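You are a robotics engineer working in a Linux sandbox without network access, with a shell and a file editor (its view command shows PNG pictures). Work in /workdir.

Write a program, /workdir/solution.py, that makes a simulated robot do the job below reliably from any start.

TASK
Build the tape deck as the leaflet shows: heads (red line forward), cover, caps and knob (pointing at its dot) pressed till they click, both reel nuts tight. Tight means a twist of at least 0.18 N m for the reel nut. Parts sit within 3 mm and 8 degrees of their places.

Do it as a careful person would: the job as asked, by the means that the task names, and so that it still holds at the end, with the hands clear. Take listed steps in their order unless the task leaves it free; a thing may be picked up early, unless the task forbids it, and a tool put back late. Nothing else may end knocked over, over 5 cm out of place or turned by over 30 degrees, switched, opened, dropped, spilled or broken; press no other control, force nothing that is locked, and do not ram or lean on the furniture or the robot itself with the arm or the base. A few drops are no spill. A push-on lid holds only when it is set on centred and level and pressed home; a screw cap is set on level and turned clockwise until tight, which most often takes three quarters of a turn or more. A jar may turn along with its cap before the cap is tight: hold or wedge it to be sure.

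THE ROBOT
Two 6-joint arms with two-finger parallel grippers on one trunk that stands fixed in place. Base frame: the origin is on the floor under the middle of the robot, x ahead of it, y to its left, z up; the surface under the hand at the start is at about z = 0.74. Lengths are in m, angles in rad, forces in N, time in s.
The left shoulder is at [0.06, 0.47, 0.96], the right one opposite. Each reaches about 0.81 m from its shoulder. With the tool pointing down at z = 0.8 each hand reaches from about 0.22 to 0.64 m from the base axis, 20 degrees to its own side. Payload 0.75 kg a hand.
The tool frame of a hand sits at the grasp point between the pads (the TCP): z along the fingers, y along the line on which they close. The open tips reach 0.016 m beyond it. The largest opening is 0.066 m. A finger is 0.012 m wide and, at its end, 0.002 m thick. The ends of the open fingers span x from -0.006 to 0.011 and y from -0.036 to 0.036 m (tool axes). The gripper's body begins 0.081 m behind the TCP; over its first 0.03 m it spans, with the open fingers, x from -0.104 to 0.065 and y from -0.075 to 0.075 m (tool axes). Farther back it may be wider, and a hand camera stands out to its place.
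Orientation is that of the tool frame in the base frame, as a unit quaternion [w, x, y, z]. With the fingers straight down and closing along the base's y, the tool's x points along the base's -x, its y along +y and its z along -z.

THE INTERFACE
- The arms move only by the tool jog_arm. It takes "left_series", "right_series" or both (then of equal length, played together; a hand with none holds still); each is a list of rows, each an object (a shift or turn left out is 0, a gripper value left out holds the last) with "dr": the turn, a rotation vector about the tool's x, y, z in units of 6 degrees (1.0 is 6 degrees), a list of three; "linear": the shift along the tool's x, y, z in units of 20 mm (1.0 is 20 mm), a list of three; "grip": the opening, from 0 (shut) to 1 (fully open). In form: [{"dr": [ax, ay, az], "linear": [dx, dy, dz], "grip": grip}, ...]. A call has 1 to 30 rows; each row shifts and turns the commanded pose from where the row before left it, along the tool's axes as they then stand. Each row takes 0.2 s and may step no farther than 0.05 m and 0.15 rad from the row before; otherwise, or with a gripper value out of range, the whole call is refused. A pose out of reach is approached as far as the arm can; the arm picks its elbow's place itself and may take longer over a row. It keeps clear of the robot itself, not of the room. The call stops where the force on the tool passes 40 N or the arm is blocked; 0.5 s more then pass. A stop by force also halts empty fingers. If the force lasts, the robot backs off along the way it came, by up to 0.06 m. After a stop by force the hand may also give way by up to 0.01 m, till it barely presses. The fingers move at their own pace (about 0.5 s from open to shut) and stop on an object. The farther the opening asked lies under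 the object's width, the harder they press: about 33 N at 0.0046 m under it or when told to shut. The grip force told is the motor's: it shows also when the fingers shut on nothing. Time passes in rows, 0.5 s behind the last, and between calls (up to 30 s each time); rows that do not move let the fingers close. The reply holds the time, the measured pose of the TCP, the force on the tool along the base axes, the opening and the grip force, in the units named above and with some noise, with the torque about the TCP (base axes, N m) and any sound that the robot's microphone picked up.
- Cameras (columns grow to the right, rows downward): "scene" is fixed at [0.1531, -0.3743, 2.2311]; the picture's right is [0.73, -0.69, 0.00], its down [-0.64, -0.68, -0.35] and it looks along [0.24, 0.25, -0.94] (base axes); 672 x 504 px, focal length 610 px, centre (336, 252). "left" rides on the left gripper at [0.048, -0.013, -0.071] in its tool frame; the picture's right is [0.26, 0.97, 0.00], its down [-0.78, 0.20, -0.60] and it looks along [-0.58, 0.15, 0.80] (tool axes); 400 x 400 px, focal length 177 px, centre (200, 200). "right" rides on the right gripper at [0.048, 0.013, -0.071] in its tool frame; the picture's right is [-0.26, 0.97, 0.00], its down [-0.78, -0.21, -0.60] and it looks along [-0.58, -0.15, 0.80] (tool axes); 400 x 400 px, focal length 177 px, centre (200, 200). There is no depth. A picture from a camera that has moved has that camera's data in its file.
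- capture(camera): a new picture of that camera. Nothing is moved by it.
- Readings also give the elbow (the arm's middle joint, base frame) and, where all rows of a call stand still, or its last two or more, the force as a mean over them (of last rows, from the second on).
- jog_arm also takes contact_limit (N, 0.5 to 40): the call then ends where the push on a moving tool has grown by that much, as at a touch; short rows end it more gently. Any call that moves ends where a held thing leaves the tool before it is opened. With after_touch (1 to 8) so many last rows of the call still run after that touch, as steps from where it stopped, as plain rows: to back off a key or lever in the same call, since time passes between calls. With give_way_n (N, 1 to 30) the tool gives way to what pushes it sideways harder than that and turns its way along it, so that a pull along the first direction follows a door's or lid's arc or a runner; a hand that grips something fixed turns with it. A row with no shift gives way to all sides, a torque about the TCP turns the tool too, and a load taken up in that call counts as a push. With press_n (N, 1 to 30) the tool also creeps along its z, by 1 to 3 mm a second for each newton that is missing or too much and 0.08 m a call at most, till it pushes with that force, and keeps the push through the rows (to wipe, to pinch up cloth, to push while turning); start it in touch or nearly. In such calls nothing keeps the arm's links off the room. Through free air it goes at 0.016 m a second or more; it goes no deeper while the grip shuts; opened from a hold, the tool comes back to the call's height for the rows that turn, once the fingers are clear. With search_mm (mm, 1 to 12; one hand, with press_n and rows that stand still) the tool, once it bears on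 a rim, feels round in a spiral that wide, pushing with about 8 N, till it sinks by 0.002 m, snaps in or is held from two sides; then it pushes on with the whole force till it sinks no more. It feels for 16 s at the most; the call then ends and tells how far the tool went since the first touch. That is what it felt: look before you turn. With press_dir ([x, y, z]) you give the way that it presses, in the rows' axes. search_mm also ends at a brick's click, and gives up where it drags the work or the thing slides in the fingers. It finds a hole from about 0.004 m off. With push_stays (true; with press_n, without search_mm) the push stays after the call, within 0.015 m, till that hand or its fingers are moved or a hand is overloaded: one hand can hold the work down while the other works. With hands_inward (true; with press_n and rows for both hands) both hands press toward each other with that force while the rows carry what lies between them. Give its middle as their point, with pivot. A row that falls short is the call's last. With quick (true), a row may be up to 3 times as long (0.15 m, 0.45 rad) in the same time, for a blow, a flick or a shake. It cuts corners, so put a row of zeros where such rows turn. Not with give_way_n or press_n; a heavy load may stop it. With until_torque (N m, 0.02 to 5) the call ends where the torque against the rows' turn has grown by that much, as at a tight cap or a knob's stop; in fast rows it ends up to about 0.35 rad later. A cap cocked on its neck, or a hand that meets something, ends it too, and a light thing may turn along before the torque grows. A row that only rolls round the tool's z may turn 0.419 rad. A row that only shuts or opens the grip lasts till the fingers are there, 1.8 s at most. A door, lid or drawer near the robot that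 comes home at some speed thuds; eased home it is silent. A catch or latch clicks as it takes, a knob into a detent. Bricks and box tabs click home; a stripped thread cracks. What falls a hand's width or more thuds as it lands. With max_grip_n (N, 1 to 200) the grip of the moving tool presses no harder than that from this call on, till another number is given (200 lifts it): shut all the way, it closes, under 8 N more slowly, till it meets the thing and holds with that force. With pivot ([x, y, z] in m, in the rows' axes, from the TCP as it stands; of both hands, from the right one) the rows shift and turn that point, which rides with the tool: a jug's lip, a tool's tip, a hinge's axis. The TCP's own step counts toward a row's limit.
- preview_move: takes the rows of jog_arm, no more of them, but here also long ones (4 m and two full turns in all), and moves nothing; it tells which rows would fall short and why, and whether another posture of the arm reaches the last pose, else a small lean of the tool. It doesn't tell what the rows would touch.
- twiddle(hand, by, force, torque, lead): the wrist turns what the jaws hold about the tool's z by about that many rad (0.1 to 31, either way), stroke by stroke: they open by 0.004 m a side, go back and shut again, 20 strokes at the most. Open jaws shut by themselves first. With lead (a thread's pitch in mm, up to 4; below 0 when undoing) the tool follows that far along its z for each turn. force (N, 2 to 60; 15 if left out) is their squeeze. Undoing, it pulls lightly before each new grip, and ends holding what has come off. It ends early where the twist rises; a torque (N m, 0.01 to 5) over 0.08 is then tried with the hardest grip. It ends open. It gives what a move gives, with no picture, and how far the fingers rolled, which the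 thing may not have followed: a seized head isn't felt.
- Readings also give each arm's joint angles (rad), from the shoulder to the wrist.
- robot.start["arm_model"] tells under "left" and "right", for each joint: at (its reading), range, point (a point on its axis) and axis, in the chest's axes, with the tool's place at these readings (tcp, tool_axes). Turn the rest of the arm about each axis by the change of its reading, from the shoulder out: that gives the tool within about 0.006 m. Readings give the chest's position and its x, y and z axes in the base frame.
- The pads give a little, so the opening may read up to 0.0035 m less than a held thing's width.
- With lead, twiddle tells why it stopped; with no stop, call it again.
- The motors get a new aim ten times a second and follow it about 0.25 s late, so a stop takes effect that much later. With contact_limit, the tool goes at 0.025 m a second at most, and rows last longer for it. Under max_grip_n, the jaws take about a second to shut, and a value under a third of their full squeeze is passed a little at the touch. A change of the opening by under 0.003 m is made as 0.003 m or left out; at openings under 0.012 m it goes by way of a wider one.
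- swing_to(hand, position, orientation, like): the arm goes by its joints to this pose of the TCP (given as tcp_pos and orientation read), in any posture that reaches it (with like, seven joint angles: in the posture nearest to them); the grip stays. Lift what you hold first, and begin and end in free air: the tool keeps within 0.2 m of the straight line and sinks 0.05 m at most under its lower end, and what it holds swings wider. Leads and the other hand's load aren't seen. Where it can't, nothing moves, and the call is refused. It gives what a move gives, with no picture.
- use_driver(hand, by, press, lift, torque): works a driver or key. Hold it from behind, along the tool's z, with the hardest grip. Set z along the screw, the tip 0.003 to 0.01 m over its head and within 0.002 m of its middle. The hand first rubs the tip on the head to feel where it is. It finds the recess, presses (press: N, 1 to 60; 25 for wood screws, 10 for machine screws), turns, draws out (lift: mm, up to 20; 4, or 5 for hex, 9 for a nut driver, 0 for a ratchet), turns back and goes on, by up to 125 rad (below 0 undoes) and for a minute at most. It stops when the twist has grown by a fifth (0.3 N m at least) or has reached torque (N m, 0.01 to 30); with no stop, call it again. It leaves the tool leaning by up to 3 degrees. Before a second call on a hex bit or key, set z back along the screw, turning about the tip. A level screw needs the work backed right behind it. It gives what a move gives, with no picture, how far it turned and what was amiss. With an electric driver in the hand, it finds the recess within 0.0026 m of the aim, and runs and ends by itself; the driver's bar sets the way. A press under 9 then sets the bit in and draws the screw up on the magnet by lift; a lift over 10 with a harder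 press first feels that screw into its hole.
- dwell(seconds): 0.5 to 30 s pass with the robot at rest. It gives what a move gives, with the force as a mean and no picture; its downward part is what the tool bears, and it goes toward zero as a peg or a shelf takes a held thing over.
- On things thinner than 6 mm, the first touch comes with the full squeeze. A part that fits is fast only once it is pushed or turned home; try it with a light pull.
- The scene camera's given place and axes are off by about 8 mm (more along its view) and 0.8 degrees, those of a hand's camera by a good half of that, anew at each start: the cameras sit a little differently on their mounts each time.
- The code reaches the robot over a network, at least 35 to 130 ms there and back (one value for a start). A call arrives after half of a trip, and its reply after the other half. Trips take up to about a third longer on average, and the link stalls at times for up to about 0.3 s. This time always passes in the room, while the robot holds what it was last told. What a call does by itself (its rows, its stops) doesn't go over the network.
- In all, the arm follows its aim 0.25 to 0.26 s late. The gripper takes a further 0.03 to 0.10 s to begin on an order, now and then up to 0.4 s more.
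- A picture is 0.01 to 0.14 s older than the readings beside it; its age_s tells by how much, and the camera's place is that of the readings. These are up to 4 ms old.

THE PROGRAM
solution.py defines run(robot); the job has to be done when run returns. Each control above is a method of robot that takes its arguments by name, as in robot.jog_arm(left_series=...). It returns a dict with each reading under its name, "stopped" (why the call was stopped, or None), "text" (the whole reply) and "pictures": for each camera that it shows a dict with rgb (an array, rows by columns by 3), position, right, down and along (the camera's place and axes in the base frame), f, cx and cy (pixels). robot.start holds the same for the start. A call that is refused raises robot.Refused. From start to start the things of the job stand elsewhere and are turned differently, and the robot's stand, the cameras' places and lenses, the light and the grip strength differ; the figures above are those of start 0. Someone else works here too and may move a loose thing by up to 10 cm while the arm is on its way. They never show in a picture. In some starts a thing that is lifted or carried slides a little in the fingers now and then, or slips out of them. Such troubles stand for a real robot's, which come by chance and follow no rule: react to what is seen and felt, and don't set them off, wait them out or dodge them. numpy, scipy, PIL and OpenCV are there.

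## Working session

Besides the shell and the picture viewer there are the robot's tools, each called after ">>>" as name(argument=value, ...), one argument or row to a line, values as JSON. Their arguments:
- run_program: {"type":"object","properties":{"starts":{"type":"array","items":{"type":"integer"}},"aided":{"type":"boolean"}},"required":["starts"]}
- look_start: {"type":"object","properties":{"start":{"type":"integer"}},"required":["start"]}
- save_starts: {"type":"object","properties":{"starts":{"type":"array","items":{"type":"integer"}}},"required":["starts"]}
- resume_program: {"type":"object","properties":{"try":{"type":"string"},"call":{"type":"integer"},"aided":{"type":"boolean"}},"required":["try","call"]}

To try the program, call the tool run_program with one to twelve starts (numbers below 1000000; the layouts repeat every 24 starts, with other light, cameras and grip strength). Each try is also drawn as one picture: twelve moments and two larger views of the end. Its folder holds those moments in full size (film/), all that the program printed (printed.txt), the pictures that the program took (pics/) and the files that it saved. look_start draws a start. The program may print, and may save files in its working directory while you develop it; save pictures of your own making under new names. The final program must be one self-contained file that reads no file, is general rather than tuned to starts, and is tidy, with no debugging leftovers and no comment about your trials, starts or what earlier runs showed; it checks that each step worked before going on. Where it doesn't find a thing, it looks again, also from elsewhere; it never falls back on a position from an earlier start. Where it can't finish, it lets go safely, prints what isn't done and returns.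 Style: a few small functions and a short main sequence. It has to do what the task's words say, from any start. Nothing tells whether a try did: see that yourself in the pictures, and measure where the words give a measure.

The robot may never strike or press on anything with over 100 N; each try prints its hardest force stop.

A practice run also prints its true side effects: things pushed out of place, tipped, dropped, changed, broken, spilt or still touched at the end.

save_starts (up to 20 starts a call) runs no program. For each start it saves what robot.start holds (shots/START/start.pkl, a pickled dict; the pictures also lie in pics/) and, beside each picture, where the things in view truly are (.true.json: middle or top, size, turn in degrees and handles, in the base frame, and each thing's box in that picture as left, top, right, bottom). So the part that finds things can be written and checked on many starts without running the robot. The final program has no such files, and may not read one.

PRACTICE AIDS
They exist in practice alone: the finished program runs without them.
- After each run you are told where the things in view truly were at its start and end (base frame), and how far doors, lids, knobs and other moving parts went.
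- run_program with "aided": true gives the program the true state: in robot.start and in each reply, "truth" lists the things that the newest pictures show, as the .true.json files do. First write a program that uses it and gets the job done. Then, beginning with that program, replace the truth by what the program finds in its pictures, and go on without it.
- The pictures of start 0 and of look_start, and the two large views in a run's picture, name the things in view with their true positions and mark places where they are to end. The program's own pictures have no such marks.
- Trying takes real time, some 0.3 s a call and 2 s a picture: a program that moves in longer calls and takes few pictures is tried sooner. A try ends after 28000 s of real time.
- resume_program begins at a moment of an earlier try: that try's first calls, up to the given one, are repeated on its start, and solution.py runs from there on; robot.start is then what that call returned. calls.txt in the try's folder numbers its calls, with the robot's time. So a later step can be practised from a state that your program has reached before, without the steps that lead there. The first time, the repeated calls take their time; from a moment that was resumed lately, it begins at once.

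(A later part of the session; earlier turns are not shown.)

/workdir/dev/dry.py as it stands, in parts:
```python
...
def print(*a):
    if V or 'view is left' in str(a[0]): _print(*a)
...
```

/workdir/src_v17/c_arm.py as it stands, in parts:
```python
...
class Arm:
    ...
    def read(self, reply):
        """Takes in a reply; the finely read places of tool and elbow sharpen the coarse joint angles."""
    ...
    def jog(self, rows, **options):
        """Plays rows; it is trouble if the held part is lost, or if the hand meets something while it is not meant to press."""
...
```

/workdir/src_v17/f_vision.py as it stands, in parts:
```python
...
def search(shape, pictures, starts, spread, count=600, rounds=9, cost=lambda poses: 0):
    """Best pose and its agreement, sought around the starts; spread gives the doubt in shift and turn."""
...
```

View /workdir/runs/051_start188/film.png

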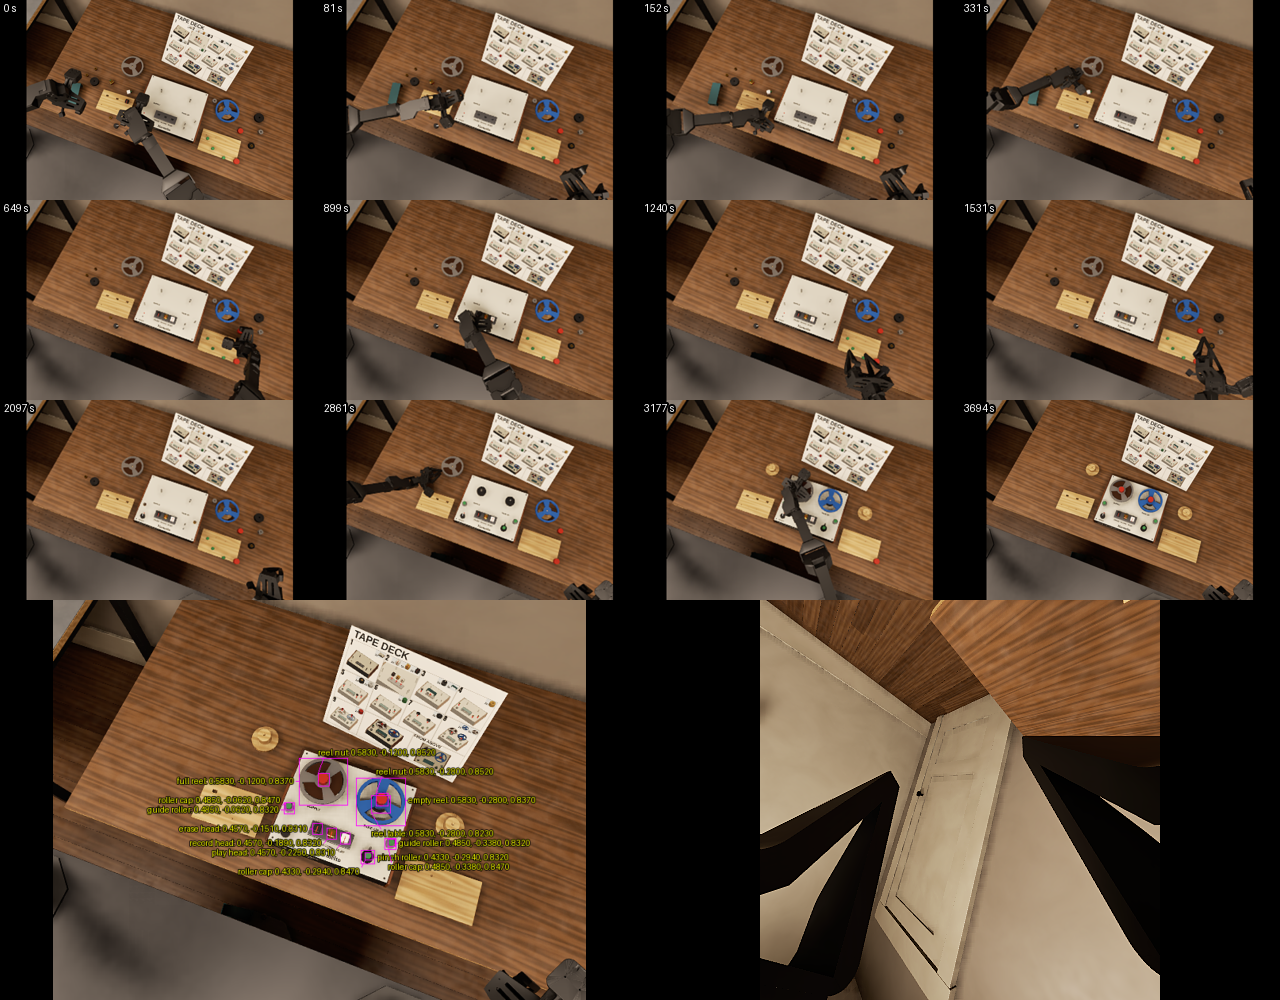

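```bash
cd /workdir; cat > dev/slips.py <<'E'
import glob,re,sys
for d in sorted(glob.glob('/workdir/runs/0[3-9][0-9]_start*')):
    if int(d.split('/')[-1][:3])<int(sys.argv[1]): continue
    try: L=open(d+'/dev.txt').read().split('\n'); J=open(d+'/jog.txt').read().split('\n')
    except: continue
    for i,l in enumerate(L):
        if 'TROUBLE it has slipped' in l:
            n=int(l.split()[0]); step=[x for x in L[:i] if '=====' in x][-1].split('=====')[1]
            nx=[x for x in L[:i] if ' next ' in x or ' move ' in x][-1]
            j=[x for x in J if x.split() and x.split()[0]==str(n)]
            tip=re.search(r'tip \[(.*?)\]',j[0])[1].split() if j else ''
            who=' '.join(j[0].split()[2:5]) if j else ''
            row=re.search(r'row (\d+)',j[0]) if j else None
            rest=[]
            for x in L[i:]:
                if '=====' in x or 'END' in x: break
                rest.append(x)
            ins=[x for x in rest if 'inspected' in x and re.search(r'score (-?[\d.]+)',x) and float(re.search(r'score (-?[\d.]+)',x)[1])>.7]
            found=re.sub(r'\s+',' ',ins[0].split('->')[1])[:70] if ins else '-'
            m=re.search(r'next (\w+) \[(.*?)\]',nx)
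            print(d.split('/')[-1].replace('_start',':'),step[:14].ljust(14),who,'r',row and row[1],[int(float(t)) for t in tip],'to',(m[1][0],[int(float(t)) for t in m[2].split()]) if m else 'lift','FAILED' if any('FAILED' in x for x in rest) else '', int(rest[-1].split()[1])-int(l.split()[1]),'s',found)
E
python3 dev/slips.py 30 | cut -c1-200
```

```text
031:101  14 reel table l follow 4 r 4 [212, 479, -20] to lift  84 s  reel table [195.6 499.78 -66.5 ] up [0. 0. 1.] score 1.19
031:105  13 cap        r follow 21 r 11 [-107, -178, 49] to ('T', [-92, -94, 30])  58 s  cap [-114.77 -177.96 -68. ] up [0. 0. 1.] score 1.32
031:105  15 reel table r follow 13 r 13 [59, -84, 61] to ('T', [58, -80, 8])  76 s  reel table [ 67.64 -106.64 8. ] up [0. 0. 1.] score 1.00
031:109  1 record head l follow 3 r 3 [-64, 12, 38] to ('T', [-68, 12, 22])  193 s  record head [-115.44 17.7 10. ] up [ 0. 0. -1.] score 1.45
031:98  2 play head   l follow 20 r 20 [-188, 38, -11] to ('F', [-195, 40, -64])  85 s  play head [-186.93 36.7 -64.5 ] up [ 0. -1. 0.] score 1.32
031:98  17 empty reel r follow 4 r 3 [127, -314, 13] to lift  76 s  empty reel [ 114.43 -321.45 -32.5 ] up [0. 0. 1.] score 1.29
038:107  8 guide rolle r follow 19 r 18 [-27, 123, 104] to ('T', [-40, 138, 17])  156 s -
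038:110  16 full reel  l follow 8 r 5 [94, 216, 90] to ('T', [58, 80, 33]) FAILED 1158 s  full reel [ 53.62 235.14 -68.5 ] up [0. 0. 1.] score 1.26
038:110  16 full reel  l follow 10 r 9 [71, 93, 97] to ('T', [58, 80, 22]) FAILED 957 s -
038:110  19 reel nut   r follow 33 r 14 [5, -340, 28] to ('T', [58, -80, 44])  406 s  reel nut [ 49.62 -443.33 -65.5 ] up [0. 0. 1.] score 1.20
041:124  7 spacer      l follow 4 r 3 [-192, 151, -63] to ('F', [-195, 150, -68])  93 s  spacer [-185.84 151.74 -69.5 ] up [0. 0. 1.] score 1.13
041:125  1 record head r follow 16 r 16 [-68, 14, 74] to ('T', [-68, 12, 17])  283 s  record head [-114.8 -25.37 10. ] up [ 0. 0. -1.] score 1.16
041:125  4 knob        l follow 4 r 4 [-167, 194, -22] to lift  155 s  knob [-169.34 199.88 -66. ] up [0. 0. 1.] score 1.29
041:125  15 reel table r follow 16 r 5 [-38, -413, 69] to ('T', [58, -80, 8])  118 s  reel table [-122.78 -481.81 -66.5 ] up [0. 0. 1.] score 1.07
041:128  11 cap        r follow 40 r 4 [-142, -167, 42] to ('T', [-40, 138, 30])  82 s  cap [-145.51 -148.89 -64.63] up [ 0.31 -0.95 -0.01] score 1.32
041:128  14 reel table l follow 4 r 4 [12, 552, -17] to lift  95 s  reel table [ 11.69 558.96 -66.5 ] up [0. 0. 1.] score 1.15
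041:128  15 reel table r follow 12 r 5 [100, -296, 68] to ('T', [58, -80, 10])  109 s -
041:129  6 spacer      l follow 33 r 7 [-15, 265, 39] to ('F', [-195, 110, -68])  147 s  spacer [ -6.73 282.95 -68.64] up [0.05 0.09 0.99] score 1.14
041:131  7 spacer      l follow 4 r 4 [-194, 196, -63] to ('F', [-195, 200, -69])  82 s  spacer [-191.44 195.04 -69.5 ] up [0. 0. 1.] score 0.95
042:135  18 reel nut   r follow 18 r 12 [89, -108, 95] to ('T', [58, 80, 44])  480 s  reel nut [ 73.06 -186.03 -65.5 ] up [ 0. 0. -1.] score 1.32
042:142  5 spacer      l settle 5 r 5 [-37, 135, 44] to ('T', [-40, 138, 5])  136 s  spacer [-35.06 86.09 5. ] up [0. 0. 1.] score 1.17
042:143  2 play head   l follow 4 r 4 [-71, 336, -9] to lift  246 s  play head [-70.48 312.16 -51.8 ] up [ 0.03 -1. -0. ] score 0.96
044:147  17 empty reel r follow 4 r 4 [77, -289, 19] to lift  161 s  empty reel [ 91.58 -341.78 -56.85] up [0.22 0.1 0.97] score 0.79
044:147  18 reel nut   r follow 33 r 11 [-23, -276, 36] to ('T', [58, 80, 44])  547 s  reel nut [-199.07 -290.8 -65.5 ] up [ 0. 0. -1.] score 1.17
044:148  3 cover       l follow 4 r 4 [54, 550, 5] to lift  113 s  cover [ 54.1 556.39 -57. ] up [0. 0. 1.] score 1.34
044:148  11 cap        r follow 26 r 5 [-78, -184, 63] to ('T', [-40, 138, 30])  90 s  cap [-112.21 -216.06 -54.7 ] up [0. 1. 0.] score 1.23
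044:149  2 play head   l follow 11 r 6 [-13, 138, 70] to ('T', [-68, -25, 20])  204 s  play head [ -3.2 213.33 -63.5 ] up [-1. -0. 0.] score 1.70
044:149  18 reel nut   r follow 40 r 7 [28, -332, 27] to ('T', [58, 80, 44])  356 s  reel nut [ 37.84 -345.72 -65.5 ] up [0. 0. 1.] score 1.22
048:13  3 cover       l follow 4 r 4 [0, 516, 5] to lift  110 s  cover [ 7.41 517.58 -57. ] up [0. 0. 1.] score 1.36
050:168  1 record head r follow 4 r 4 [-64, 16, 33] to ('T', [-68, 12, 20])  199 s  record head [-75.3 -16.55 19.99] up [-0.16 0.99 0. ] score 1.37
050:178  0 erase head  l follow 4 r 4 [28, 212, -24] to lift  340 s  erase head [ 28.2 215.43 -64.5 ] up [ 0. -1. 0.] score 1.22
050:178  0 erase head  r settle 5 r 4 [-69, 53, 32] to ('T', [-68, 49, 17])  206 s  erase head [-67.67 88.08 10. ] up [ 0. 0. -1.] score 1.31
050:178  13 cap        r follow 11 r 5 [-118, -187, 43] to ('T', [-92, -94, 28])  186 s  cap [-161.2 -267.55 -66.7 ] up [0. 1. 0.] score 1.40
050:178  13 cap        r follow 4 r 4 [-177, -268, -10] to lift  59 s  cap [-166.44 -288.08 -68. ] up [0. 0. 1.] score 1.36
051:180  16 full reel  l follow 8 r 7 [59, 152, 113] to ('T', [58, 80, 34]) FAILED 1028 s -
051:180  19 reel nut   r follow 15 r 6 [2, -333, 15] to ('T', [58, -80, 44])  385 s  reel nut [ 45.38 -330.32 -60.5 ] up [ 0. -1. -0.] score 1.15
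051:183  0 erase head  r follow 4 r 4 [-65, 53, 31] to ('T', [-68, 49, 20])  261 s  erase head [-67.82 18.38 19.27] up [-0.03 0.99 -0.1 ] score 1.11
051:186  11 cap        r follow 4 r 4 [-174, -187, -12] to lift  66 s  cap [-174.9 -183.01 -68. ] up [0. 0. 1.] score 1.27
051:187  11 cap        r follow 21 r 7 [-33, -155, 86] to ('T', [-40, 138, 28])  173 s  cap [ -12.58 -181.41 -68. ] up [ 0. 0. -1.] score 1.49
051:188  3 cover       l follow 14 r 14 [-184, 161, 16] to ('F', [-185, 160, -57]) FAILED 1160 s -
051:188  7 spacer      l follow 4 r 4 [25, 536, -24] to lift  152 s  spacer [ 17.84 536.36 -69.5 ] up [0. 0. 1.] score 1.11
051:189  13 cap        r follow 4 r 4 [-172, -271, -15] to lift  49 s  cap [-171.29 -270.82 -68. ] up [0. 0. 1.] score 1.29
051:190  3 cover       r follow 9 r 4 [-130, 77, 115] to ('F', [-185, 90, -57]) FAILED 1198 s -
051:190  6 spacer      l follow 21 r 3 [-103, 302, 43] to ('F', [-195, 20, -69])  189 s  spacer [-116.94 345.68 -57.5 ] up [0. 0. 1.] score 1.13
051:190  19 reel nut   l follow 48 r 6 [59, 70, 50] to ('F', [-195, 20, -65])  809 s  reel nut [58.39 79.96 36.65] up [0. 0. 1.] score 1.21
```

```bash
cd /workdir; cat src/g_scene.py; dev/st.sh 51 180 16 xxxx 200 | head -70
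```

```text
# ---------------------------------------------------------------- the things on the table

COUNTS = {'spacer': 3, 'cap': 3, 'guide roller': 2, 'reel table': 2, 'reel nut': 2}
TRAYS, REELS = ('left tray', 'right tray'), ('full reel', 'empty reel')
FIXTURES, LARGE = TRAYS + ('leaflet', 'stand', 'spindle'), REELS + ('cover', 'reel table')
SMALL = tuple(kind for kind in SHAPES if kind not in FIXTURES + LARGE)
PEGS = {'left tray': [(-29, 72), (-29, 27), (-29, -17)], 'right tray': [(30, 80), (30, 28), (30, -26)]}
TRAY, STAND = TABLE + 12 * MM, TABLE + 36 * MM
YAWS = turn(EZ, np.arange(36) * 10 * DEG)
LIKELY, SURE = .45, .5      # agreement of a part with pictures from afar and from close by
UNSEEN = [block((-300, 300), (-700, 700), 0)] + [block((200 + 25 * i, 600), (-330, 330), -25 + 45 * i) for i in range(6)]


def over_deck(points, margin=0.):
    return (abs(points[..., :2]) < PLATE + margin).all(-1)


class Part:
    def __init__(self, kind, pose, score=1.):
        self.kind, self.shape, self.pose, self.score = kind, SHAPES[kind], pose, score
        self.checked = self.fitted = False

    @property
    def middle(self):
        return self.pose[:3, 3]

    def top(self):
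        return place(self.pose, self.shape.hull)[:, 2].max()

    def merit(self):
        """Of two parts seen in one place, the one that explains more."""
        return (self.score - .2) * self.shape.scale ** .5

    def outlines(self):
        """Point sets that stand for the part in a Room."""
        if self.kind == 'leaflet':
            return [place(self.pose, box_points((x, x + 50), (-220, 220), (0, 10), 1000)) for x in range(-160, 140, 50)]
        if self.kind in TRAYS:
            return [place(self.pose, P) for P in [self.shape.hull] + [disc(*peg, 3, 12) for peg in PEGS[self.kind]]]
        if self.on_stand():
            return self.stand().outlines()
        return [place(self.pose, P) for P in np.split(self.shape.hull, [8] if self.kind.endswith('head') else [])]

    def on_stand(self):
        return self.kind in REELS and STAND < self.middle[2] < STAND + .012

    def stand(self):
        return Part('stand', shift(*self.middle[:2], (TABLE + STAND) / 2))

    def covers(self, points, margin=0.):
        """Whether points lie within the part's outline."""
        local = abs(place(inv(self.pose), points))
        if self.shape.is_round:
            local[..., 0], local[..., 1] = norm(local[..., :2], axis=-1), 0
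        return (local < self.shape.size / 2 + margin).all(-1)

    def overlaps(self, other):
        return ((self.kind in FIXTURES) == (other.kind in FIXTURES)
                and (self.covers(other.middle, 3 * MM) or other.covers(self.middle, 3 * MM)))


def missing(parts, kinds=LARGE + SMALL):
    return [kind for kind in kinds if sum(p.kind == kind for p in parts) < COUNTS.get(kind, 1)]


def room_of(parts, more=(), edge=TABLE_EDGE):
    roofs = [(p.middle.tolist(), 64 * MM, 6.5 * MM) for p in parts if p.on_stand()]
    return Room(DECK + [points for p in parts for points in p.outlines()] + list(more), roofs, edge)


def lying(shape, R):
    """The shape turned by R, with its lowest point at height zero."""
    return shift(z=-place(R, shape.hull)[:, 2].min()) @ R


def rests(kind):
    """The ways in which a kind of thing lies on a level surface."""
    shape, upright, flipped, side = SHAPES[kind], np.eye(4), turn(EX, np.pi), turn(EX, np.pi / 2)
    if kind == 'leaflet':
        return [lying(shape, turn(EY, -60 * DEG))]
    if kind in FIXTURES + REELS + ('cover',):
        return [lying(shape, upright)]
    if kind.endswith('head'):
        return [shift(z=10 * MM)] + [lying(shape, R) for R in (upright, flipped, *(side @ YAWS[::9]))]
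    if kind == 'knob':
        return [lying(shape, R) for R in (upright, flipped, *(side @ YAWS[::9]))]
    return [lying(shape, R) for R in ((upright, flipped, side) if kind in ONE_WAY_UP else (upright, side))]


def leanings(kind):
    """Ways in which a small round part may lean on something."""
    tilts = (20, 35, 55) if kind in SMALL and SHAPES[kind].is_round else ()
    return [lying(SHAPES[kind], turn(EX, tilt * DEG)) for tilt in tilts]


def all_ways(kind):
    return rests(kind) + leanings(kind)


def floors(kind, spot, parts):
    """Heights of what a thing at that spot may lie on."""
    if kind in FIXTURES:
        return [TABLE]
    lowest = [0.] if over_deck(spot, .005) else [STAND, TABLE] if kind in REELS else [TABLE]
    return lowest + [p.top() for p in parts if p.kind in TRAYS + LARGE and p.covers(np.r_[spot[:2], p.middle[2]], .015)]


def possible(spot, parts):
    """Whether a thing can lie there: not off the table, within the deck, or under or behind the leaflet."""
    leaflets = [(spot - p.middle, p.pose[:3, 1]) for p in parts if p.kind == 'leaflet']
    return not (spot[0] < TABLE_EDGE + .005 or (spot[2] < 0 and over_deck(spot, [0, .01]))
                or any(abs(offset @ along) < .235 and offset @ np.cross(along, EZ) > -.09 for offset, along in leaflets))


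def resting_starts(kind, spot, parts, ways):
    """For each of some ways to lie at a spot, poses to start a search from; only a tray has holes for plugs."""
    yaws = YAWS[np.arange(-2, 3)] if kind in FIXTURES else YAWS
    return [shift(*spot[:2], z) @ yaws @ way for z in floors(kind, spot, parts) for way in ways
            if abs(z - TRAY) < MM or place(way, SHAPES[kind].hull)[:, 2].min() > -MM]


def sight(picture, points, parts):
    """How well a picture shows the points: from nearby, from above, and not behind fingers, deck, reels or leaflet."""
    ray = picture.camera[:3, 3] - points

    def at_height(z):
        return points + ray * (z - points[..., 2:]) / ray[..., 2:]
    hidden = over_deck(at_height(0), .004) & (points[..., 2] < 0)
    for reel in (p for p in parts if p.on_stand()):
        hidden |= reel.covers(at_height(reel.middle[2])) & (points[..., 2] < STAND)
    for leaflet in (p for p in parts if p.kind == 'leaflet'):
        (_, aside, ahead), way = np.moveaxis(place(inv(leaflet.pose), points), -1, 0), ray @ leaflet.pose[:3, :3]
        hidden |= (ahead < .03) & (abs(aside + (.03 - ahead) * way[..., 1] / np.maximum(way[..., 2], .01)) < .25)
    steep = np.maximum(ray[..., 2], 0) / norm(ray, axis=-1)
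    return sample(picture.free, picture.project(points)) * ~hidden * steep ** 4 / (ray * ray).sum(-1)


def best_views(pictures, point, parts, count=4):
    worth = np.array([sight(p, point[None], parts)[0] for p in pictures])
    return [pictures[i] for i in np.argsort(-worth)[:count] if worth[i] > .08 * worth.max()]


class Overview:
    """Pictures laid together over the table, to tell where a paint shows."""
    CELL = 3 * MM

    def __init__(self, pictures, parts, deck_too):
        self.pictures, self.parts, self.looks = pictures, parts, {}
        x, y = np.meshgrid(np.arange(-.27, .4, self.CELL), np.arange(-.7, .76, self.CELL), indexing='ij')
        self.points = np.stack([x, y, 0 * x], -1)
        deck = over_deck(self.points, .004)
        self.points[..., 2] = np.where(deck, 0, TABLE)
        self.grounds = [~deck & (x > TABLE_EDGE + .005)] + [deck] * deck_too

    def evidence(self, paint, height):
        if height not in self.looks:
            points = self.points + height * EZ
            self.looks[height] = [(np.float32(p.project(points)), np.float32(sight(p, points, self.parts))) for p in self.pictures]
        shown = sum(sample(layer(p, paint, 2), uv) * worth for p, (uv, worth) in zip(self.pictures, self.looks[height]))
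        return shown / (1000 * sum(worth for _, worth in self.looks[height]) + 500)

    def patches(self, paint, size, heights, count):
        """The spots where a patch of that paint and size stands out most from the table or from the deck."""
        size, maps = size / self.CELL, [self.evidence(paint, h) for h in heights]
        for ground in self.grounds:
            contrasts = [abs(m - np.median(m[ground])) * ground for m in maps]
            blobs = np.max([cv2.GaussianBlur(c, (0, 0), .3 * size) - cv2.GaussianBlur(c, (0, 0), .6 * size) for c in contrasts], 0)
            peaks = np.argwhere((blobs == cv2.dilate(blobs, np.ones((int(size * .6) * 2 + 1,) * 2))) & (blobs > .04))
            yield from (self.points[i] + heights[0] * EZ for i in sorted(map(tuple, peaks), key=lambda i: -blobs[i])[:count])

    def candidates(self, kind):
        shape = SHAPES[kind]
        if kind not in SMALL:
            return self.patches(shape.paint, shape.scale, (.048, .015) if kind in REELS else (.024,), 5)
        spots = []
        for paint in {'black': ('black', 'steel', 'brass'), 'steel': ('steel', 'black')}.get(shape.paint, [shape.paint]):
            for new in self.patches(paint, .02, (.012, .024), 14 if paint == shape.paint else 10):
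                if all(norm(new - old) > .01 for old in spots):
                    spots.append(new)
        return spots

    def sightings(self, kind, ways):
        """Likely places of a kind of thing that lies in one of these ways, as parts, the best first."""
        for picture in self.pictures:
            picture.forget_paints()
        spots = [s for s in self.candidates(kind) if not any(p.covers(s) for p in self.parts if p.kind not in FIXTURES)]
        found, distinct = [guess(kind, best_views(self.pictures, s, self.parts), s, self.parts, ways) for s in spots], []
        for part in sorted(filter(None, found), key=lambda part: -part.score):
            if possible(part.middle, self.parts) and not any(part.overlaps(p) for p in self.parts + distinct):
                distinct.append(part)
        return distinct


def guess(kind, pictures, spot, parts, ways):
    """A part of that kind near the spot, if the pictures allow for one."""
    if pictures:
        starts, doubt = np.concatenate(resting_starts(kind, spot, parts, ways)), .002 + .1 * SHAPES[kind].scale
        pose, score = search(SHAPES[kind], pictures[:2], starts, [doubt, doubt, 0, 0, 0, .1], max(400, 4 * len(starts)), 4)
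        if score > .5 * LIKELY:
            starts[:, :2, 3] = pose[:2, 3]
            return Part(kind, *search(SHAPES[kind], pictures, starts, [doubt / 2, doubt / 2, 0, 0, 0, .1], 900))


def find_leaflet(pictures):
    views = best_views(pictures, np.array([.3, 0, 0]), [])
    starts = shift(.37, 0, TABLE) @ rests('leaflet')[0]
    return Part('leaflet', *search(SHAPES['leaflet'], views, starts[None], [.04, .07, 0, 0, 0, .25], 3000, 14))


def take_stock(pictures, parts):
    """Adds to the parts the things that the pictures show, the plainest kinds first."""
    for kinds, ways in ((TRAYS, rests), (LARGE, rests), (('reel nut', 'cap'), rests), (SMALL, rests), (SMALL, all_ways)):
        overview = Overview(pictures, parts, False)
        found = [new for kind in missing(parts, kinds) for new in overview.sightings(kind, ways(kind))]
        for new in sorted(found, key=Part.merit, reverse=True):
            if new.score > LIKELY and missing(parts, [new.kind]) and not any(new.overlaps(p) for p in parts):
                parts.append(new)


def tilt(pose, other):
    """Angle between the ways up of two poses, as seen from the part."""
    return angle_between(pose[2, :3], other[2, :3])


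def locate(kind, pictures, spot, parts):
    """A part near a spot: lying in one of its ways, or leaning if that fits clearly better."""
    def fits(ways, parts):
        found = [search(shape, pictures, starts, [4 * MM, 4 * MM, 0, 0, 0, .1], 700, 7) for starts in resting_starts(kind, spot, parts, ways)]
        return [pose for pose, _ in sorted(found, key=lambda f: -f[1])]
    shape = SHAPES[kind]
    poses = fits(rests(kind), parts)
    level = max((Part(kind, *search(shape, pictures, pose[None], [MM, MM, 0, 0, 0, .05], 300)) for pose in poses[:3]), key=Part.merit)
    starts = np.array(poses[:4])
    starts[:, :3, 3] = level.middle
    leaning = max((Part(kind, *search(shape, pictures, np.array(s), [2 * MM, 2 * MM, 2 * MM, a, a, a], 1800, 12))
                   for s, a in ((starts, .4), (fits(leanings(kind), [])[:2], .1)) if len(s)), key=Part.merit)
    ground = room_of(parts).above(leaning.middle + circle(shape.size.max() / 2 + 2 * MM), 0)
    gain = .06 if np.ptp(ground) > 2 * MM else .2
    part = leaning if leaning.score > level.score + gain and tilt(leaning.pose, level.pose) > 9 * DEG else level
    part.pose = orient(kind, part.pose, pictures)
    return part


def identify(kind, pictures, spot, parts):
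    """The part at a spot: of the expected kind, unless another kind explains the pictures clearly better."""
    part = locate(kind, pictures, spot, parts)
    others = missing([p for p in parts if p.fitted], SMALL) if kind in SMALL else []
    ways = rests if part.score > .9 else all_ways
    rivals = [guess(other, pictures, spot, parts, ways(other)) for other in others if other != kind]
    say('identify', kind, '%.2f' % part.score, [(r.kind, round(float(r.score), 2)) for r in rivals if r and r.overlaps(part)])
    rivals = [r for r in rivals if r and r.overlaps(part) and r.score > SURE and r.merit() > 1.15 * part.merit()]
    return locate(max(rivals, key=Part.merit).kind, pictures, spot, parts) if rivals else part
 878 1746 ===== 16 full reel
 886 1762 identify full reel 1.02 []
 886 1762 inspected full reel [84.89 283.87 -32.5] -> full reel [84.27 283.61 -32.5] up [0. 0. 1.] score 1.02
 886 1762 move left tool z [0.23 -0.88 -0.42] x [0.97 0.25 -0.] way [-0.23 0.88 0.42] cost 1.9
 888 1767 hover full reel score 0.98 moved [0.1 0.62 0.]
 897 1781 at grasp, miss in tool [-1.47 -1.37 0.74 -0.15 -0.95 0.61]
 898 1782 gripped 16.6 of 18.8 miss in tool [0.27 1.77 0.67 -8.35 1.32 2.16]
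 899 1783 next True [58. 80. 34.5] up [0. 0. 1.] tool z [0.34 -0.94 -0.05] cost 0.3
 900 1785 PRINT Trouble with the full reel: it has slipped out of the fingers.
 900 1785 TROUBLE it has slipped out of the fingers
 905 1795 deck 0.95 [0.17 0.09 0. 0. -0. 1.01]
 913 1811 identify full reel 0.05 []
 913 1811 inspected full reel [73.46 113.2 6.] -> full reel [68.52 107.31 6.] up [0. 0. 1.] score 0.05
 919 1823 seek full reel 3
 929 1843 seek full reel 4 [-60 -292 -56] 0.26
 935 1855 identify full reel 0.04 []
 935 1855 inspected full reel [-60.03 -292.05 -56.5] -> full reel [-67.17 -312.25 -63.79] up [-0.66 -0.65 0.37] score 0.04
 976 1931 seek full reel 18
1016 2008 seek full reel 18
1057 2079 seek full reel 18
1066 2098 seek full reel 4 [-48 -287 -56] 0.25
1072 2110 identify full reel 0.05 []
1072 2110 inspected full reel [-48.44 -287.96 -56.5] -> full reel [-51.73 -292.72 -28.06] up [0.59 0.46 0.66] score 0.05
1113 2187 seek full reel 18
1153 2264 seek full reel 18 [105 195 -32] 0.31
1160 2279 identify full reel 0.48 []
1160 2279 inspected full reel [105.09 195.27 -32.5] -> full reel [107.56 195.67 -34.19] up [-0.52 0.46 0.72] score 0.48
1199 2344 seek full reel 18
1208 2362 seek full reel 4 [-52 -288 -56] 0.27
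1215 2375 identify full reel 0.05 []
1215 2375 inspected full reel [-52.2 -288.11 -56.5] -> full reel [-63.42 -276.4 -58.21] up [0.26 -0.94 0.2] score 0.05
1257 2453 seek full reel 18
1297 2530 seek full reel 18 [102 195 -32] 0.28
1304 2545 identify full reel 0.47 []
1304 2545 inspected full reel [102.44 195.01 -32.5] -> full reel [108.88 195.93 -34.24] up [-0.3 0.66 0.69] score 0.47
1344 2611 seek full reel 18
1353 2630 seek full reel 4 [-52 -288 -56] 0.25
1359 2642 identify full reel 0.12 []
1359 2642 inspected full reel [-52.38 -288.05 -56.5] -> full reel [-52.5 -291.65 -26.07] up [-0.07 0.76 0.65] score 0.12
1401 2719 seek full reel 18
1442 2798 seek full reel 18 [101 194 -32] 0.29
1449 2813 identify full reel 0.70 []
1449 2813 inspected full reel [102. 194.94 -32.5] -> full reel [104.42 200.36 -25.44] up [-0.38 -0.6 0.7] score 0.70
1449 2813 FAILED no full reel is to be found within reach
```

```bash
cd /workdir; cat src/e_kinds.py src/f_vision.py
```

```text
# ---------------------------------------------------------------- what the parts look like (sizes in mm)

def circle(radius, count=20):
    a = np.arange(count) * 2 * np.pi / count
    return np.c_[np.cos(a), np.sin(a), 0 * a] * radius


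def rows(*columns):
    """Table whose columns are points, directions or numbers, repeated where only one is given."""
    columns = [np.atleast_2d(np.asarray(c, np.float32)) for c in columns]
    count = max(len(c) for c in columns)
    return np.hstack([np.broadcast_to(c, (count, c.shape[1])) for c in columns])


class Shape:
    """Edges (point, piece, the two faces' normals, worth inside the outline) and painted spots (point, normal, area)."""

    def __init__(self, size, paint, is_round, mirror=False):
        """A mirror shows its paint only where it reflects what is above."""
        self.size, self.paint, self.is_round, self.mirror = np.array(size) * MM, paint, is_round, mirror
        self.edges, self.spots = np.zeros((0, 13), np.float32), {}
        half = np.array(size) / 2
        self.scale = np.sqrt(size[0] * size[1]) * MM
        if is_round:
            self.hull = np.r_[circle(half[0], 12) + half[2] * EZ, circle(half[0], 12) - half[2] * EZ] * MM
        else:
            self.hull = box_points(*np.c_[-half, half])

    def edge(self, points, pieces, one, other, worth=1.):
        self.edges = np.r_[self.edges, rows(points * MM, pieces * MM, one, other, worth)]
        return self

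    def spot(self, paint, points, normal, area, neutral=.5):
        """Adds spots that count for a pose where the paint shows more than neutral, else against it."""
        points = np.atleast_2d(points)
        new = rows(points * MM, normal, area * MM ** 2 / len(points), neutral)
        self.spots[paint] = np.r_[self.spots.get(paint, new[:0]), new]
        return self

    def ring(self, radius, z, normal, other, worth=1., count=20):
        around = circle(1, count)
        return self.edge(around * radius + z * EZ, np.cross(EZ, around) * radius * 2 * np.pi / count, normal, other, worth)

    def band(self, paint, inner, outer, z, normal, worth=1., neutral=.5, count=10):
        radii = np.sqrt(inner ** 2 + (outer ** 2 - inner ** 2) * np.array([.2, .65]))
        points = np.r_[circle(radii[0], count), place(turn(EZ, np.pi / count), circle(radii[1], count))] + z * EZ
        return self.spot(paint, points, normal, worth * np.pi * (outer ** 2 - inner ** 2), neutral)


def cylinder(diameter, height, paint, holes=(0, 0), hub=0, mirror=False):
    """A round part with holes of these diameters in top and bottom."""
    shape, r, around = Shape((diameter, diameter, height), paint, True, mirror), diameter / 2, circle(1)
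    for up, hole in zip((EZ, -EZ), holes):
        z = up[2] * height / 2
        shape.ring(r, z, up, around, .7).band(paint, max(hole, hub) / 2 + .5, r, z, up)
        if hole:
            shape.ring(hole / 2, z, up, up, count=10).band('hole', 0, hole * .4, z, up, 3, .3, 2)
        if hub:
            shape.ring(hub / 2, z, up, up, count=10).band('brass', hole / 2 + 1, hub / 2, z, up, 2, count=5)
        before, after = (place(turn(EZ, a), around) for a in (-np.pi / 20, np.pi / 20))
        shape.edge(around * r + z / 2 * EZ, EZ * height / 2, before, after, 0)
        shape.spot(paint, around[::2] * r + z / 2 * EZ, around[::2], np.pi * r * height)
    return shape


def cuboid(size, paint, bevel=0., mirror=False, count=5):
    shape, half = Shape(size, paint, False, mirror), np.array(size) / 2
    t = (np.arange(count)[:, None] + .5) / count * 2 - 1
    for a, b, c in (np.roll(np.eye(3), k, 0) for k in range(3)):
        for i, j in ((1, 1), (1, -1), (-1, 1), (-1, -1)):
            shape.edge((i * a + j * b + t * c) * (half - .3 * bevel), 2 * c * half / count, i * a, j * b, .5)
        u, v = np.array(grid([-.65, 0, .65], [-.65, 0, .65]))[..., None]
        for i in (1, -1):
            shape.spot(paint, (u * a + v * b + i * c) * half, i * c, 4 * (a @ half) * (b @ half))
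    return shape


def painted_line(shape, paint, start, end, normal, worth):
    """A thin line that stands out from what is beside it."""
    points = np.linspace(start, end, 6)
    beside = 3.5 * unit(np.cross(normal, np.subtract(end, start)))
    shape.spot(paint, points, normal, worth, .15)
    return shape.spot(paint, np.r_[points + beside, points - beside], normal, -worth, 0)


def head(paint, mirror=False):
    shape = cuboid((22, 20, 20), paint, 2, mirror)
    painted_line(shape, 'red', (-10, 0, 10), (-2, 0, 10), EZ, 200)
    painted_line(shape, 'red', (-11, 0, -7), (-11, 0, 9), -EX, 300)
    plug = cuboid((8, 12, 8), 'green').spots['green']
    shape.spot('green', plug[:, :3] / MM - 14 * EZ, plug[:, 3:6], 1000, 0)
    shape.hull = np.r_[shape.hull, box_points((-4, 4), (-6, 6), (-18, -17))]
    return shape


def knob():
    return painted_line(cylinder(25, 17, 'black', (0, 5)), 'white', (2, 0, 9), (12, 0, 9), EZ, 300)


def cover():
    """A box that is open below and at the front."""
    shape = cuboid((48, 124.5, 35), 'teal', count=8)
    front = shape.edges[:, 0] < -23 * MM
    shape.edges[front & (shape.edges[:, 2] < -17 * MM), :3] += [0, 0, 31.5 * MM]
    spots = shape.spots['teal']
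    spots[spots[:, 3] < -.5, 6:] *= [-.5, 1]
    return shape


def reel(paint):
    """A hub and a rim joined by three spokes, the first along x."""
    shape = Shape((127, 127, 12), paint, True)
    shape.ring(63.7, 6, EZ, circle(1, 40), count=40).ring(3.4, 6, EZ, EZ, count=10).ring(63.7, -6, -EZ, circle(1, 40), count=40)
    shape.band(paint, 55, 63, 6, EZ, 2, count=20).band(paint, 6, 21, 6, EZ, 2)
    radii = np.linspace(26, 50, 4)[:, None]
    for spoke in (0, 120, 240):
        ways = turn(EZ, (spoke + np.array([-18.5, 18.5, -9, 9, 32, 50, 70, 88])) * DEG)[:, :3, 0]
        for way in ways[:2]:
            shape.edge(radii * way + 6 * EZ, 8 * way, EZ, EZ, .6)
        for radius in (22, 54):
            shape.edge(radius * ways[4:] + 6 * EZ, np.cross(EZ, ways[4:]) * radius * .36, EZ, EZ, .6)
        shape.spot(paint, (radii[1::2] * ways[2:4, None]).reshape(-1, 3) + 6 * EZ, EZ, 1200)
        shape.spot(paint, (radii[1:3] * ways[5:7, None]).reshape(-1, 3) + 6 * EZ, EZ, -1200)
    return shape


SHAPES = {
    'full reel': reel('steel'), 'empty reel': reel('blue'), 'cover': cover(),
    'reel table': cylinder(49.3, 16, 'black', (8, 8)), 'reel nut': cylinder(28, 18, 'red', (0, 8)),
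    'cap': cylinder(15.6, 13, 'green', (0, 5)), 'guide roller': cylinder(26.6, 14, 'steel', (5.4, 5.4), mirror=True),
    'pinch roller': cylinder(31.4, 14, 'black', (4.6, 4.6), 15.3), 'spacer': cylinder(16.3, 10, 'brass', (4.6, 4.6), mirror=True),
    'knob': knob(),
    'erase head': head('black'), 'record head': head('brass', True), 'play head': head('steel'),
    'left tray': cuboid((119, 189, 12), 'pine', count=8), 'right tray': cuboid((119, 209, 12), 'pine', count=8),
    'leaflet': cuboid((297, 420, 1), 'steel', count=12), 'stand': cylinder(72, 36, 'pine'), 'spindle': cylinder(14, 20, 'steel')}


# ---------------------------------------------------------------- finding a shape's pose in pictures

BLURS = (3.2, 1.5, 0)
ONE_WAY_UP = ('cap', 'reel nut')


def paint_map(picture, name):
    """How much each pixel looks like a paint, from 0 to 1."""
    r, g, b = np.moveaxis(picture.rgb / np.float32(picture.arm.white), -1, 0)
    red, blue = np.log((r + 12) / (g + 12)), np.log((b + 12) / (g + 12))
    purple, warm = red + blue, (red - blue) / 2
    return {'red': lambda: ramp(purple, .12, .45) * ramp(red, .1, .3) * ramp(r, 10, 40),
            'green': lambda: ramp(red, .1, -.1) * ramp(blue, -.04, -.16) * ramp(purple, -.15, -.35),
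            'blue': lambda: ramp(warm, -.05, -.25) * ramp(blue, .1, .25),
            'teal': lambda: ramp(red, -.03, -.15) * ramp(abs(blue - .02), .25, .12) * ramp(purple, 0, -.1),
            'brass': lambda: np.maximum(ramp(purple, -.1, -.3) * ramp(red, -.2, -.08), .6 * ramp(g, 215, 240)),
            'pine': lambda: ramp(purple, -.02, -.12) * ramp(warm, .04, .14) * ramp(g, 50, 90),
            'steel': lambda: ramp(abs(warm), .2, .1) * ramp(abs(purple - .03), .2, .1) * ramp(g, 25, 85),
            'white': lambda: ramp(abs(warm), .3, .15) * ramp(g / (cv2.GaussianBlur(g, (0, 0), 3) + 5), 1, 1.4),
            'black': lambda: ramp(abs(warm) + g / 1000, .28, .17) * ramp(abs(purple - .04), .3, .15) * ramp(g, 170, 80),
            'hole': lambda: ramp(g / (cv2.GaussianBlur(g, (0, 0), 3) + 5), .9, .4)}[name]()


def edge_map(rgb):
    """Direction (as a doubled angle) and sharpness of colour edges, near 1 on any clear edge."""
    r, g, b = np.moveaxis(cv2.GaussianBlur(rgb, (0, 0), .6), -1, 0)
    level = cv2.GaussianBlur(r + g + b, (0, 0), 2.5) + 60
    shares = np.stack([r - g, b - g], -1) / (r + g + b + 40)[..., None]
    slope = [cv2.Scharr(np.dstack([r + g + b, shares]), -1, *d, scale=1 / 32) for d in ((1, 0), (0, 1))]
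    dx, dy = (np.dstack([s[..., 0] / level, 6 * s[..., 1:]]) for s in slope)
    doubled = np.dstack([(dy * dy - dx * dx).sum(2), -2 * (dx * dy).sum(2)])
    size = np.sqrt(np.hypot(doubled[..., 0], doubled[..., 1])) + 1e-6
    return doubled / (size * (cv2.dilate(size, np.ones((3, 3))) + .07))[..., None]


def layer(picture, name, level):
    """A picture's map of edges or of one paint at a level of blur, in thousandths."""
    if (name, level) not in picture.layers:
        if BLURS[level]:
            gain = 1 + .45 * BLURS[level] if name == 'edges' else 1
            made = gain * cv2.GaussianBlur(np.float32(layer(picture, name, 2)), (0, 0), BLURS[level] * (1 if name == 'edges' else .6))
        elif name == 'edges':
            made = 1000 * edge_map(picture.rgb) * picture.free[..., None]
        else:
            made = 1000 * paint_map(picture, name) * picture.free
        picture.layers[name, level] = np.int16(made)
    return picture.layers[name, level]


def look_up(image, u, v):
    return cv2.remap(image, u, v, cv2.INTER_LINEAR)


def agreement(shape, poses, picture, level):
    """How well each pose of the shape explains the picture: about 1 where all fits, 0 where nothing is seen."""
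    M = np.float32(picture.view @ poses)
    R, t = M[:, :3, :3], M[:, :3, 3:]
    eye = -(t * R).sum(1)
    focal, (cx, cy) = np.float32(picture.focal), np.float32(picture.centre)
    size = np.float32(shape.scale * focal / max(np.median(t[:, 2]), .03))

    def project(points):
        x, y, z = np.moveaxis((R.reshape(-1, 3) @ points.T).reshape(len(R), 3, -1) + t, 1, 0)
        zoom = focal / np.maximum(z, .01)
        return x * zoom, y * zoom, zoom

    def facing(points, normals):
        return eye @ normals.T - (points * normals).sum(1)

    E = shape.edges
    u, v, zoom = project(E[:, :3])
    du, dv, dz = np.moveaxis((R.reshape(-1, 3) @ E[:, 3:6].T).reshape(len(R), 3, -1), 1, 0)
    du, dv = du - u * dz / focal, dv - v * dz / focal
    length = np.sqrt(du * du + dv * dv) + np.float32(1e-9)
    one, other = facing(E[:, :3], E[:, 6:9]) > 0, facing(E[:, :3], E[:, 9:12]) > 0
    found = look_up(layer(picture, 'edges', level), u + cx, v + cy)
    fits = (found[..., 0] * (du * du - dv * dv) + found[..., 1] * (2 * du * dv)) / (1000 * length)
    fits -= np.float32(.15) * length * look_up(picture.free, u + cx, v + cy)
    score = (fits * zoom * ((one ^ other) + (one & other) * E[:, 12])).sum(1) / (3.5 * size)
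    middle = t[:, :2, 0] * focal / t[:, 2]
    across = np.sign((u - middle[:, :1]) * dv - (v - middle[:, 1:]) * du) * (.06 * size + 1) / length
    inside, outside = (look_up(layer(picture, shape.paint, level), u + cx + k * dv, v + cy - k * du) for k in (-across, across))
    seen = look_up(picture.free, u + cx + across * dv, v + cy - across * du)
    score += ((inside - outside) * seen * length * zoom * (one ^ other)).sum(1) / (9000 * size)
    for paint, S in shape.spots.items():
        u, v, zoom = project(S[:, :3])
        area = np.maximum(facing(S[:, :3], S[:, 3:6]), 0) * zoom * zoom * zoom * (S[:, 6] / focal)
        if shape.mirror and paint in (shape.paint, 'hole'):
            view, up = unit(eye), np.float32(picture.up @ poses[:, :3, :3])
            area *= .2 + .8 * ramp(2 * (view @ S[:, 3:6].T) * (up @ S[:, 3:6].T) - (view * up).sum(1)[:, None], -.1, .3)
        shown = look_up(layer(picture, paint, level), u + cx, v + cy) / np.float32(1000) - S[:, 7]
        score += (shown * area * look_up(picture.free, u + cx, v + cy)).sum(1) / size ** 2 * (.4 if paint == shape.paint else 1)
    return score


def jitter(poses, noise):
    """Poses shifted and turned about their own origins, along the axes of the frame they are given in."""
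    moved = poses.copy()
    moved[:, :3, :3] = Rotation.from_rotvec(noise[:, 3:]).as_matrix() @ poses[:, :3, :3]
    moved[:, :3, 3] += noise[:, :3]
    return moved


def surprise(poses, expected, shifts, angle):
    """What it costs poses to differ from the expected one, given the usual shifts along the axes and the usual turn."""
    moved = (poses[:, :3, 3] - expected[:3, 3]) / shifts
    turned = norm(poses[:, :3, :3] - expected[:3, :3], axis=(1, 2)) / (2 ** .5 * angle)
    return .05 * (np.log1p(moved ** 2).sum(1) + np.log1p(turned ** 2))


def search(shape, pictures, starts, spread, count=600, rounds=9, cost=lambda poses: 0):
    """Best pose and its agreement, sought around the starts; spread gives the doubt in shift and turn."""
    spread = np.array(spread, float)
    pixel = np.mean([norm(p.camera[:3, 3] - starts[0, :3, 3]) / p.focal for p in pictures])
    one_pixel = np.repeat([pixel, pixel / (.6 * shape.scale)], 3)
    poses = starts[np.arange(count) % len(starts)]
    poses, kept = jitter(poses, RANDOM.normal(size=(count, 6)) * spread), poses[:0]
    few = max(count // 4, 60)
    for step in np.geomspace(max(2.5, .03 * shape.scale / pixel), .12, rounds):
        level = 0 if step > 2 else 1 if step > .8 else 2
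        poses = np.r_[kept, poses]
        score = np.mean([agreement(shape, poses, p, level) for p in pictures], 0)
        order = np.argsort(cost(poses) - score)
        kept = poses[order[:max(3, int(few * min(step, 2.5) / 12))]]
        noise = RANDOM.normal(size=(few, 6)) * np.minimum(.6 * step * one_pixel, .5 * spread)
        poses = jitter(kept[np.arange(few) % len(kept)], noise)
    return kept[0], score[order[0]]


def tones(picture, poses, lines, normal, mix):
    """A mix of the logarithms of red and green along lines on one face of each pose, and how well that face is seen."""
    uv = picture.project(place(poses, lines.reshape(-1, 3) * MM))
    tone = np.log(sample(picture.rgb, uv) / picture.arm.white + 25)[..., :2] @ mix
    facing = unit(place(inv(poses), [picture.camera[:3, 3]])[:, 0] - lines.mean((0, 1)) * MM) @ normal
    return tone.reshape(len(poses), len(lines), -1).mean(2), ramp(facing, .15, .45) * ramp(sample(picture.free, uv).mean(1), .6, 1)


def weighed(findings):
    return sum(value * weight for value, weight in findings) / np.maximum(sum(weight for _, weight in findings), 1)


def stripe_shown(pictures, poses, start, end, normal, mix, leeway):
    """By how much a line, sought a few half millimetres to either side, stands out from both of its sides."""
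    lines = np.linspace(start, end, 8) + np.arange(-6 - leeway, 7 + leeway)[:, None, None] * EY / 2
    return weighed([(np.maximum(t[:, 6:-6] - np.maximum(t[:, :-12], t[:, 12:]), 0).max(1), weight)
                    for t, weight in (tones(p, poses, lines, normal, mix) for p in pictures)])


def orient(kind, pose, pictures):
    """The pose turned till the knob's pointer, the cover's open front, a head's red line or a blind hole lies where it is seen."""
    if kind == 'knob':
        spins = turn(EZ, np.arange(360) * DEG)
        poses = pose @ np.r_[spins, turn(EX, np.pi) @ spins]
        shown = stripe_shown(pictures, poses, (3, 0, 9.3), (11, 0, 9.3), EZ, [0, .2], 2)
        shown = gaussian_filter1d(shown.reshape(2, -1), 5, mode='wrap').ravel()
    elif kind == 'cover':
        poses, face = pose @ turn(EZ, [0, np.pi]), np.stack(grid([-24], np.linspace(-45, 45, 12), np.linspace(-12, 9, 6)), -1)
        shown = weighed([(t[:, 0] - .05, weight) for t, weight in (tones(p, poses, face[None], -EX, [1, -1]) for p in pictures)])
    elif kind.endswith('head'):
        poses = pose @ turn(EZ, np.arange(4) * np.pi / 2)
        shown = (stripe_shown(pictures, poses, (-9.5, 0, 10), (-3, 0, 10), EZ, [.35, -.35], 6)
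                 + stripe_shown(pictures, poses, (-11, 0, -6), (-11, 0, 8), -EX, [.35, -.35], 6))
    elif kind in ONE_WAY_UP:
        poses, (width, _, height) = pose @ turn(EX, [0, np.pi]), SHAPES[kind].size / MM
        rings = np.r_[[circle(.35 * width, 8)], circle(1, 8) + np.r_[[0 * EZ], circle(1.5, 6)][:, None]] - height / 2 * EZ
        least = .22 + .6 * ramp(poses[:, 2, 2], 0, -1)
        shown = weighed([(t[:, 0] - t[:, 1:].min(1) - least, weight) for t, weight in (tones(p, poses, rings, -EZ, [1, 1]) for p in pictures)])
    else:
        return pose
    say('orient', kind, shown.argmax(), '%.2f %.2f' % (shown.max(), shown[0]))
    return poses[shown.argmax()] if shown.max() - np.median(shown) > .05 else pose
```

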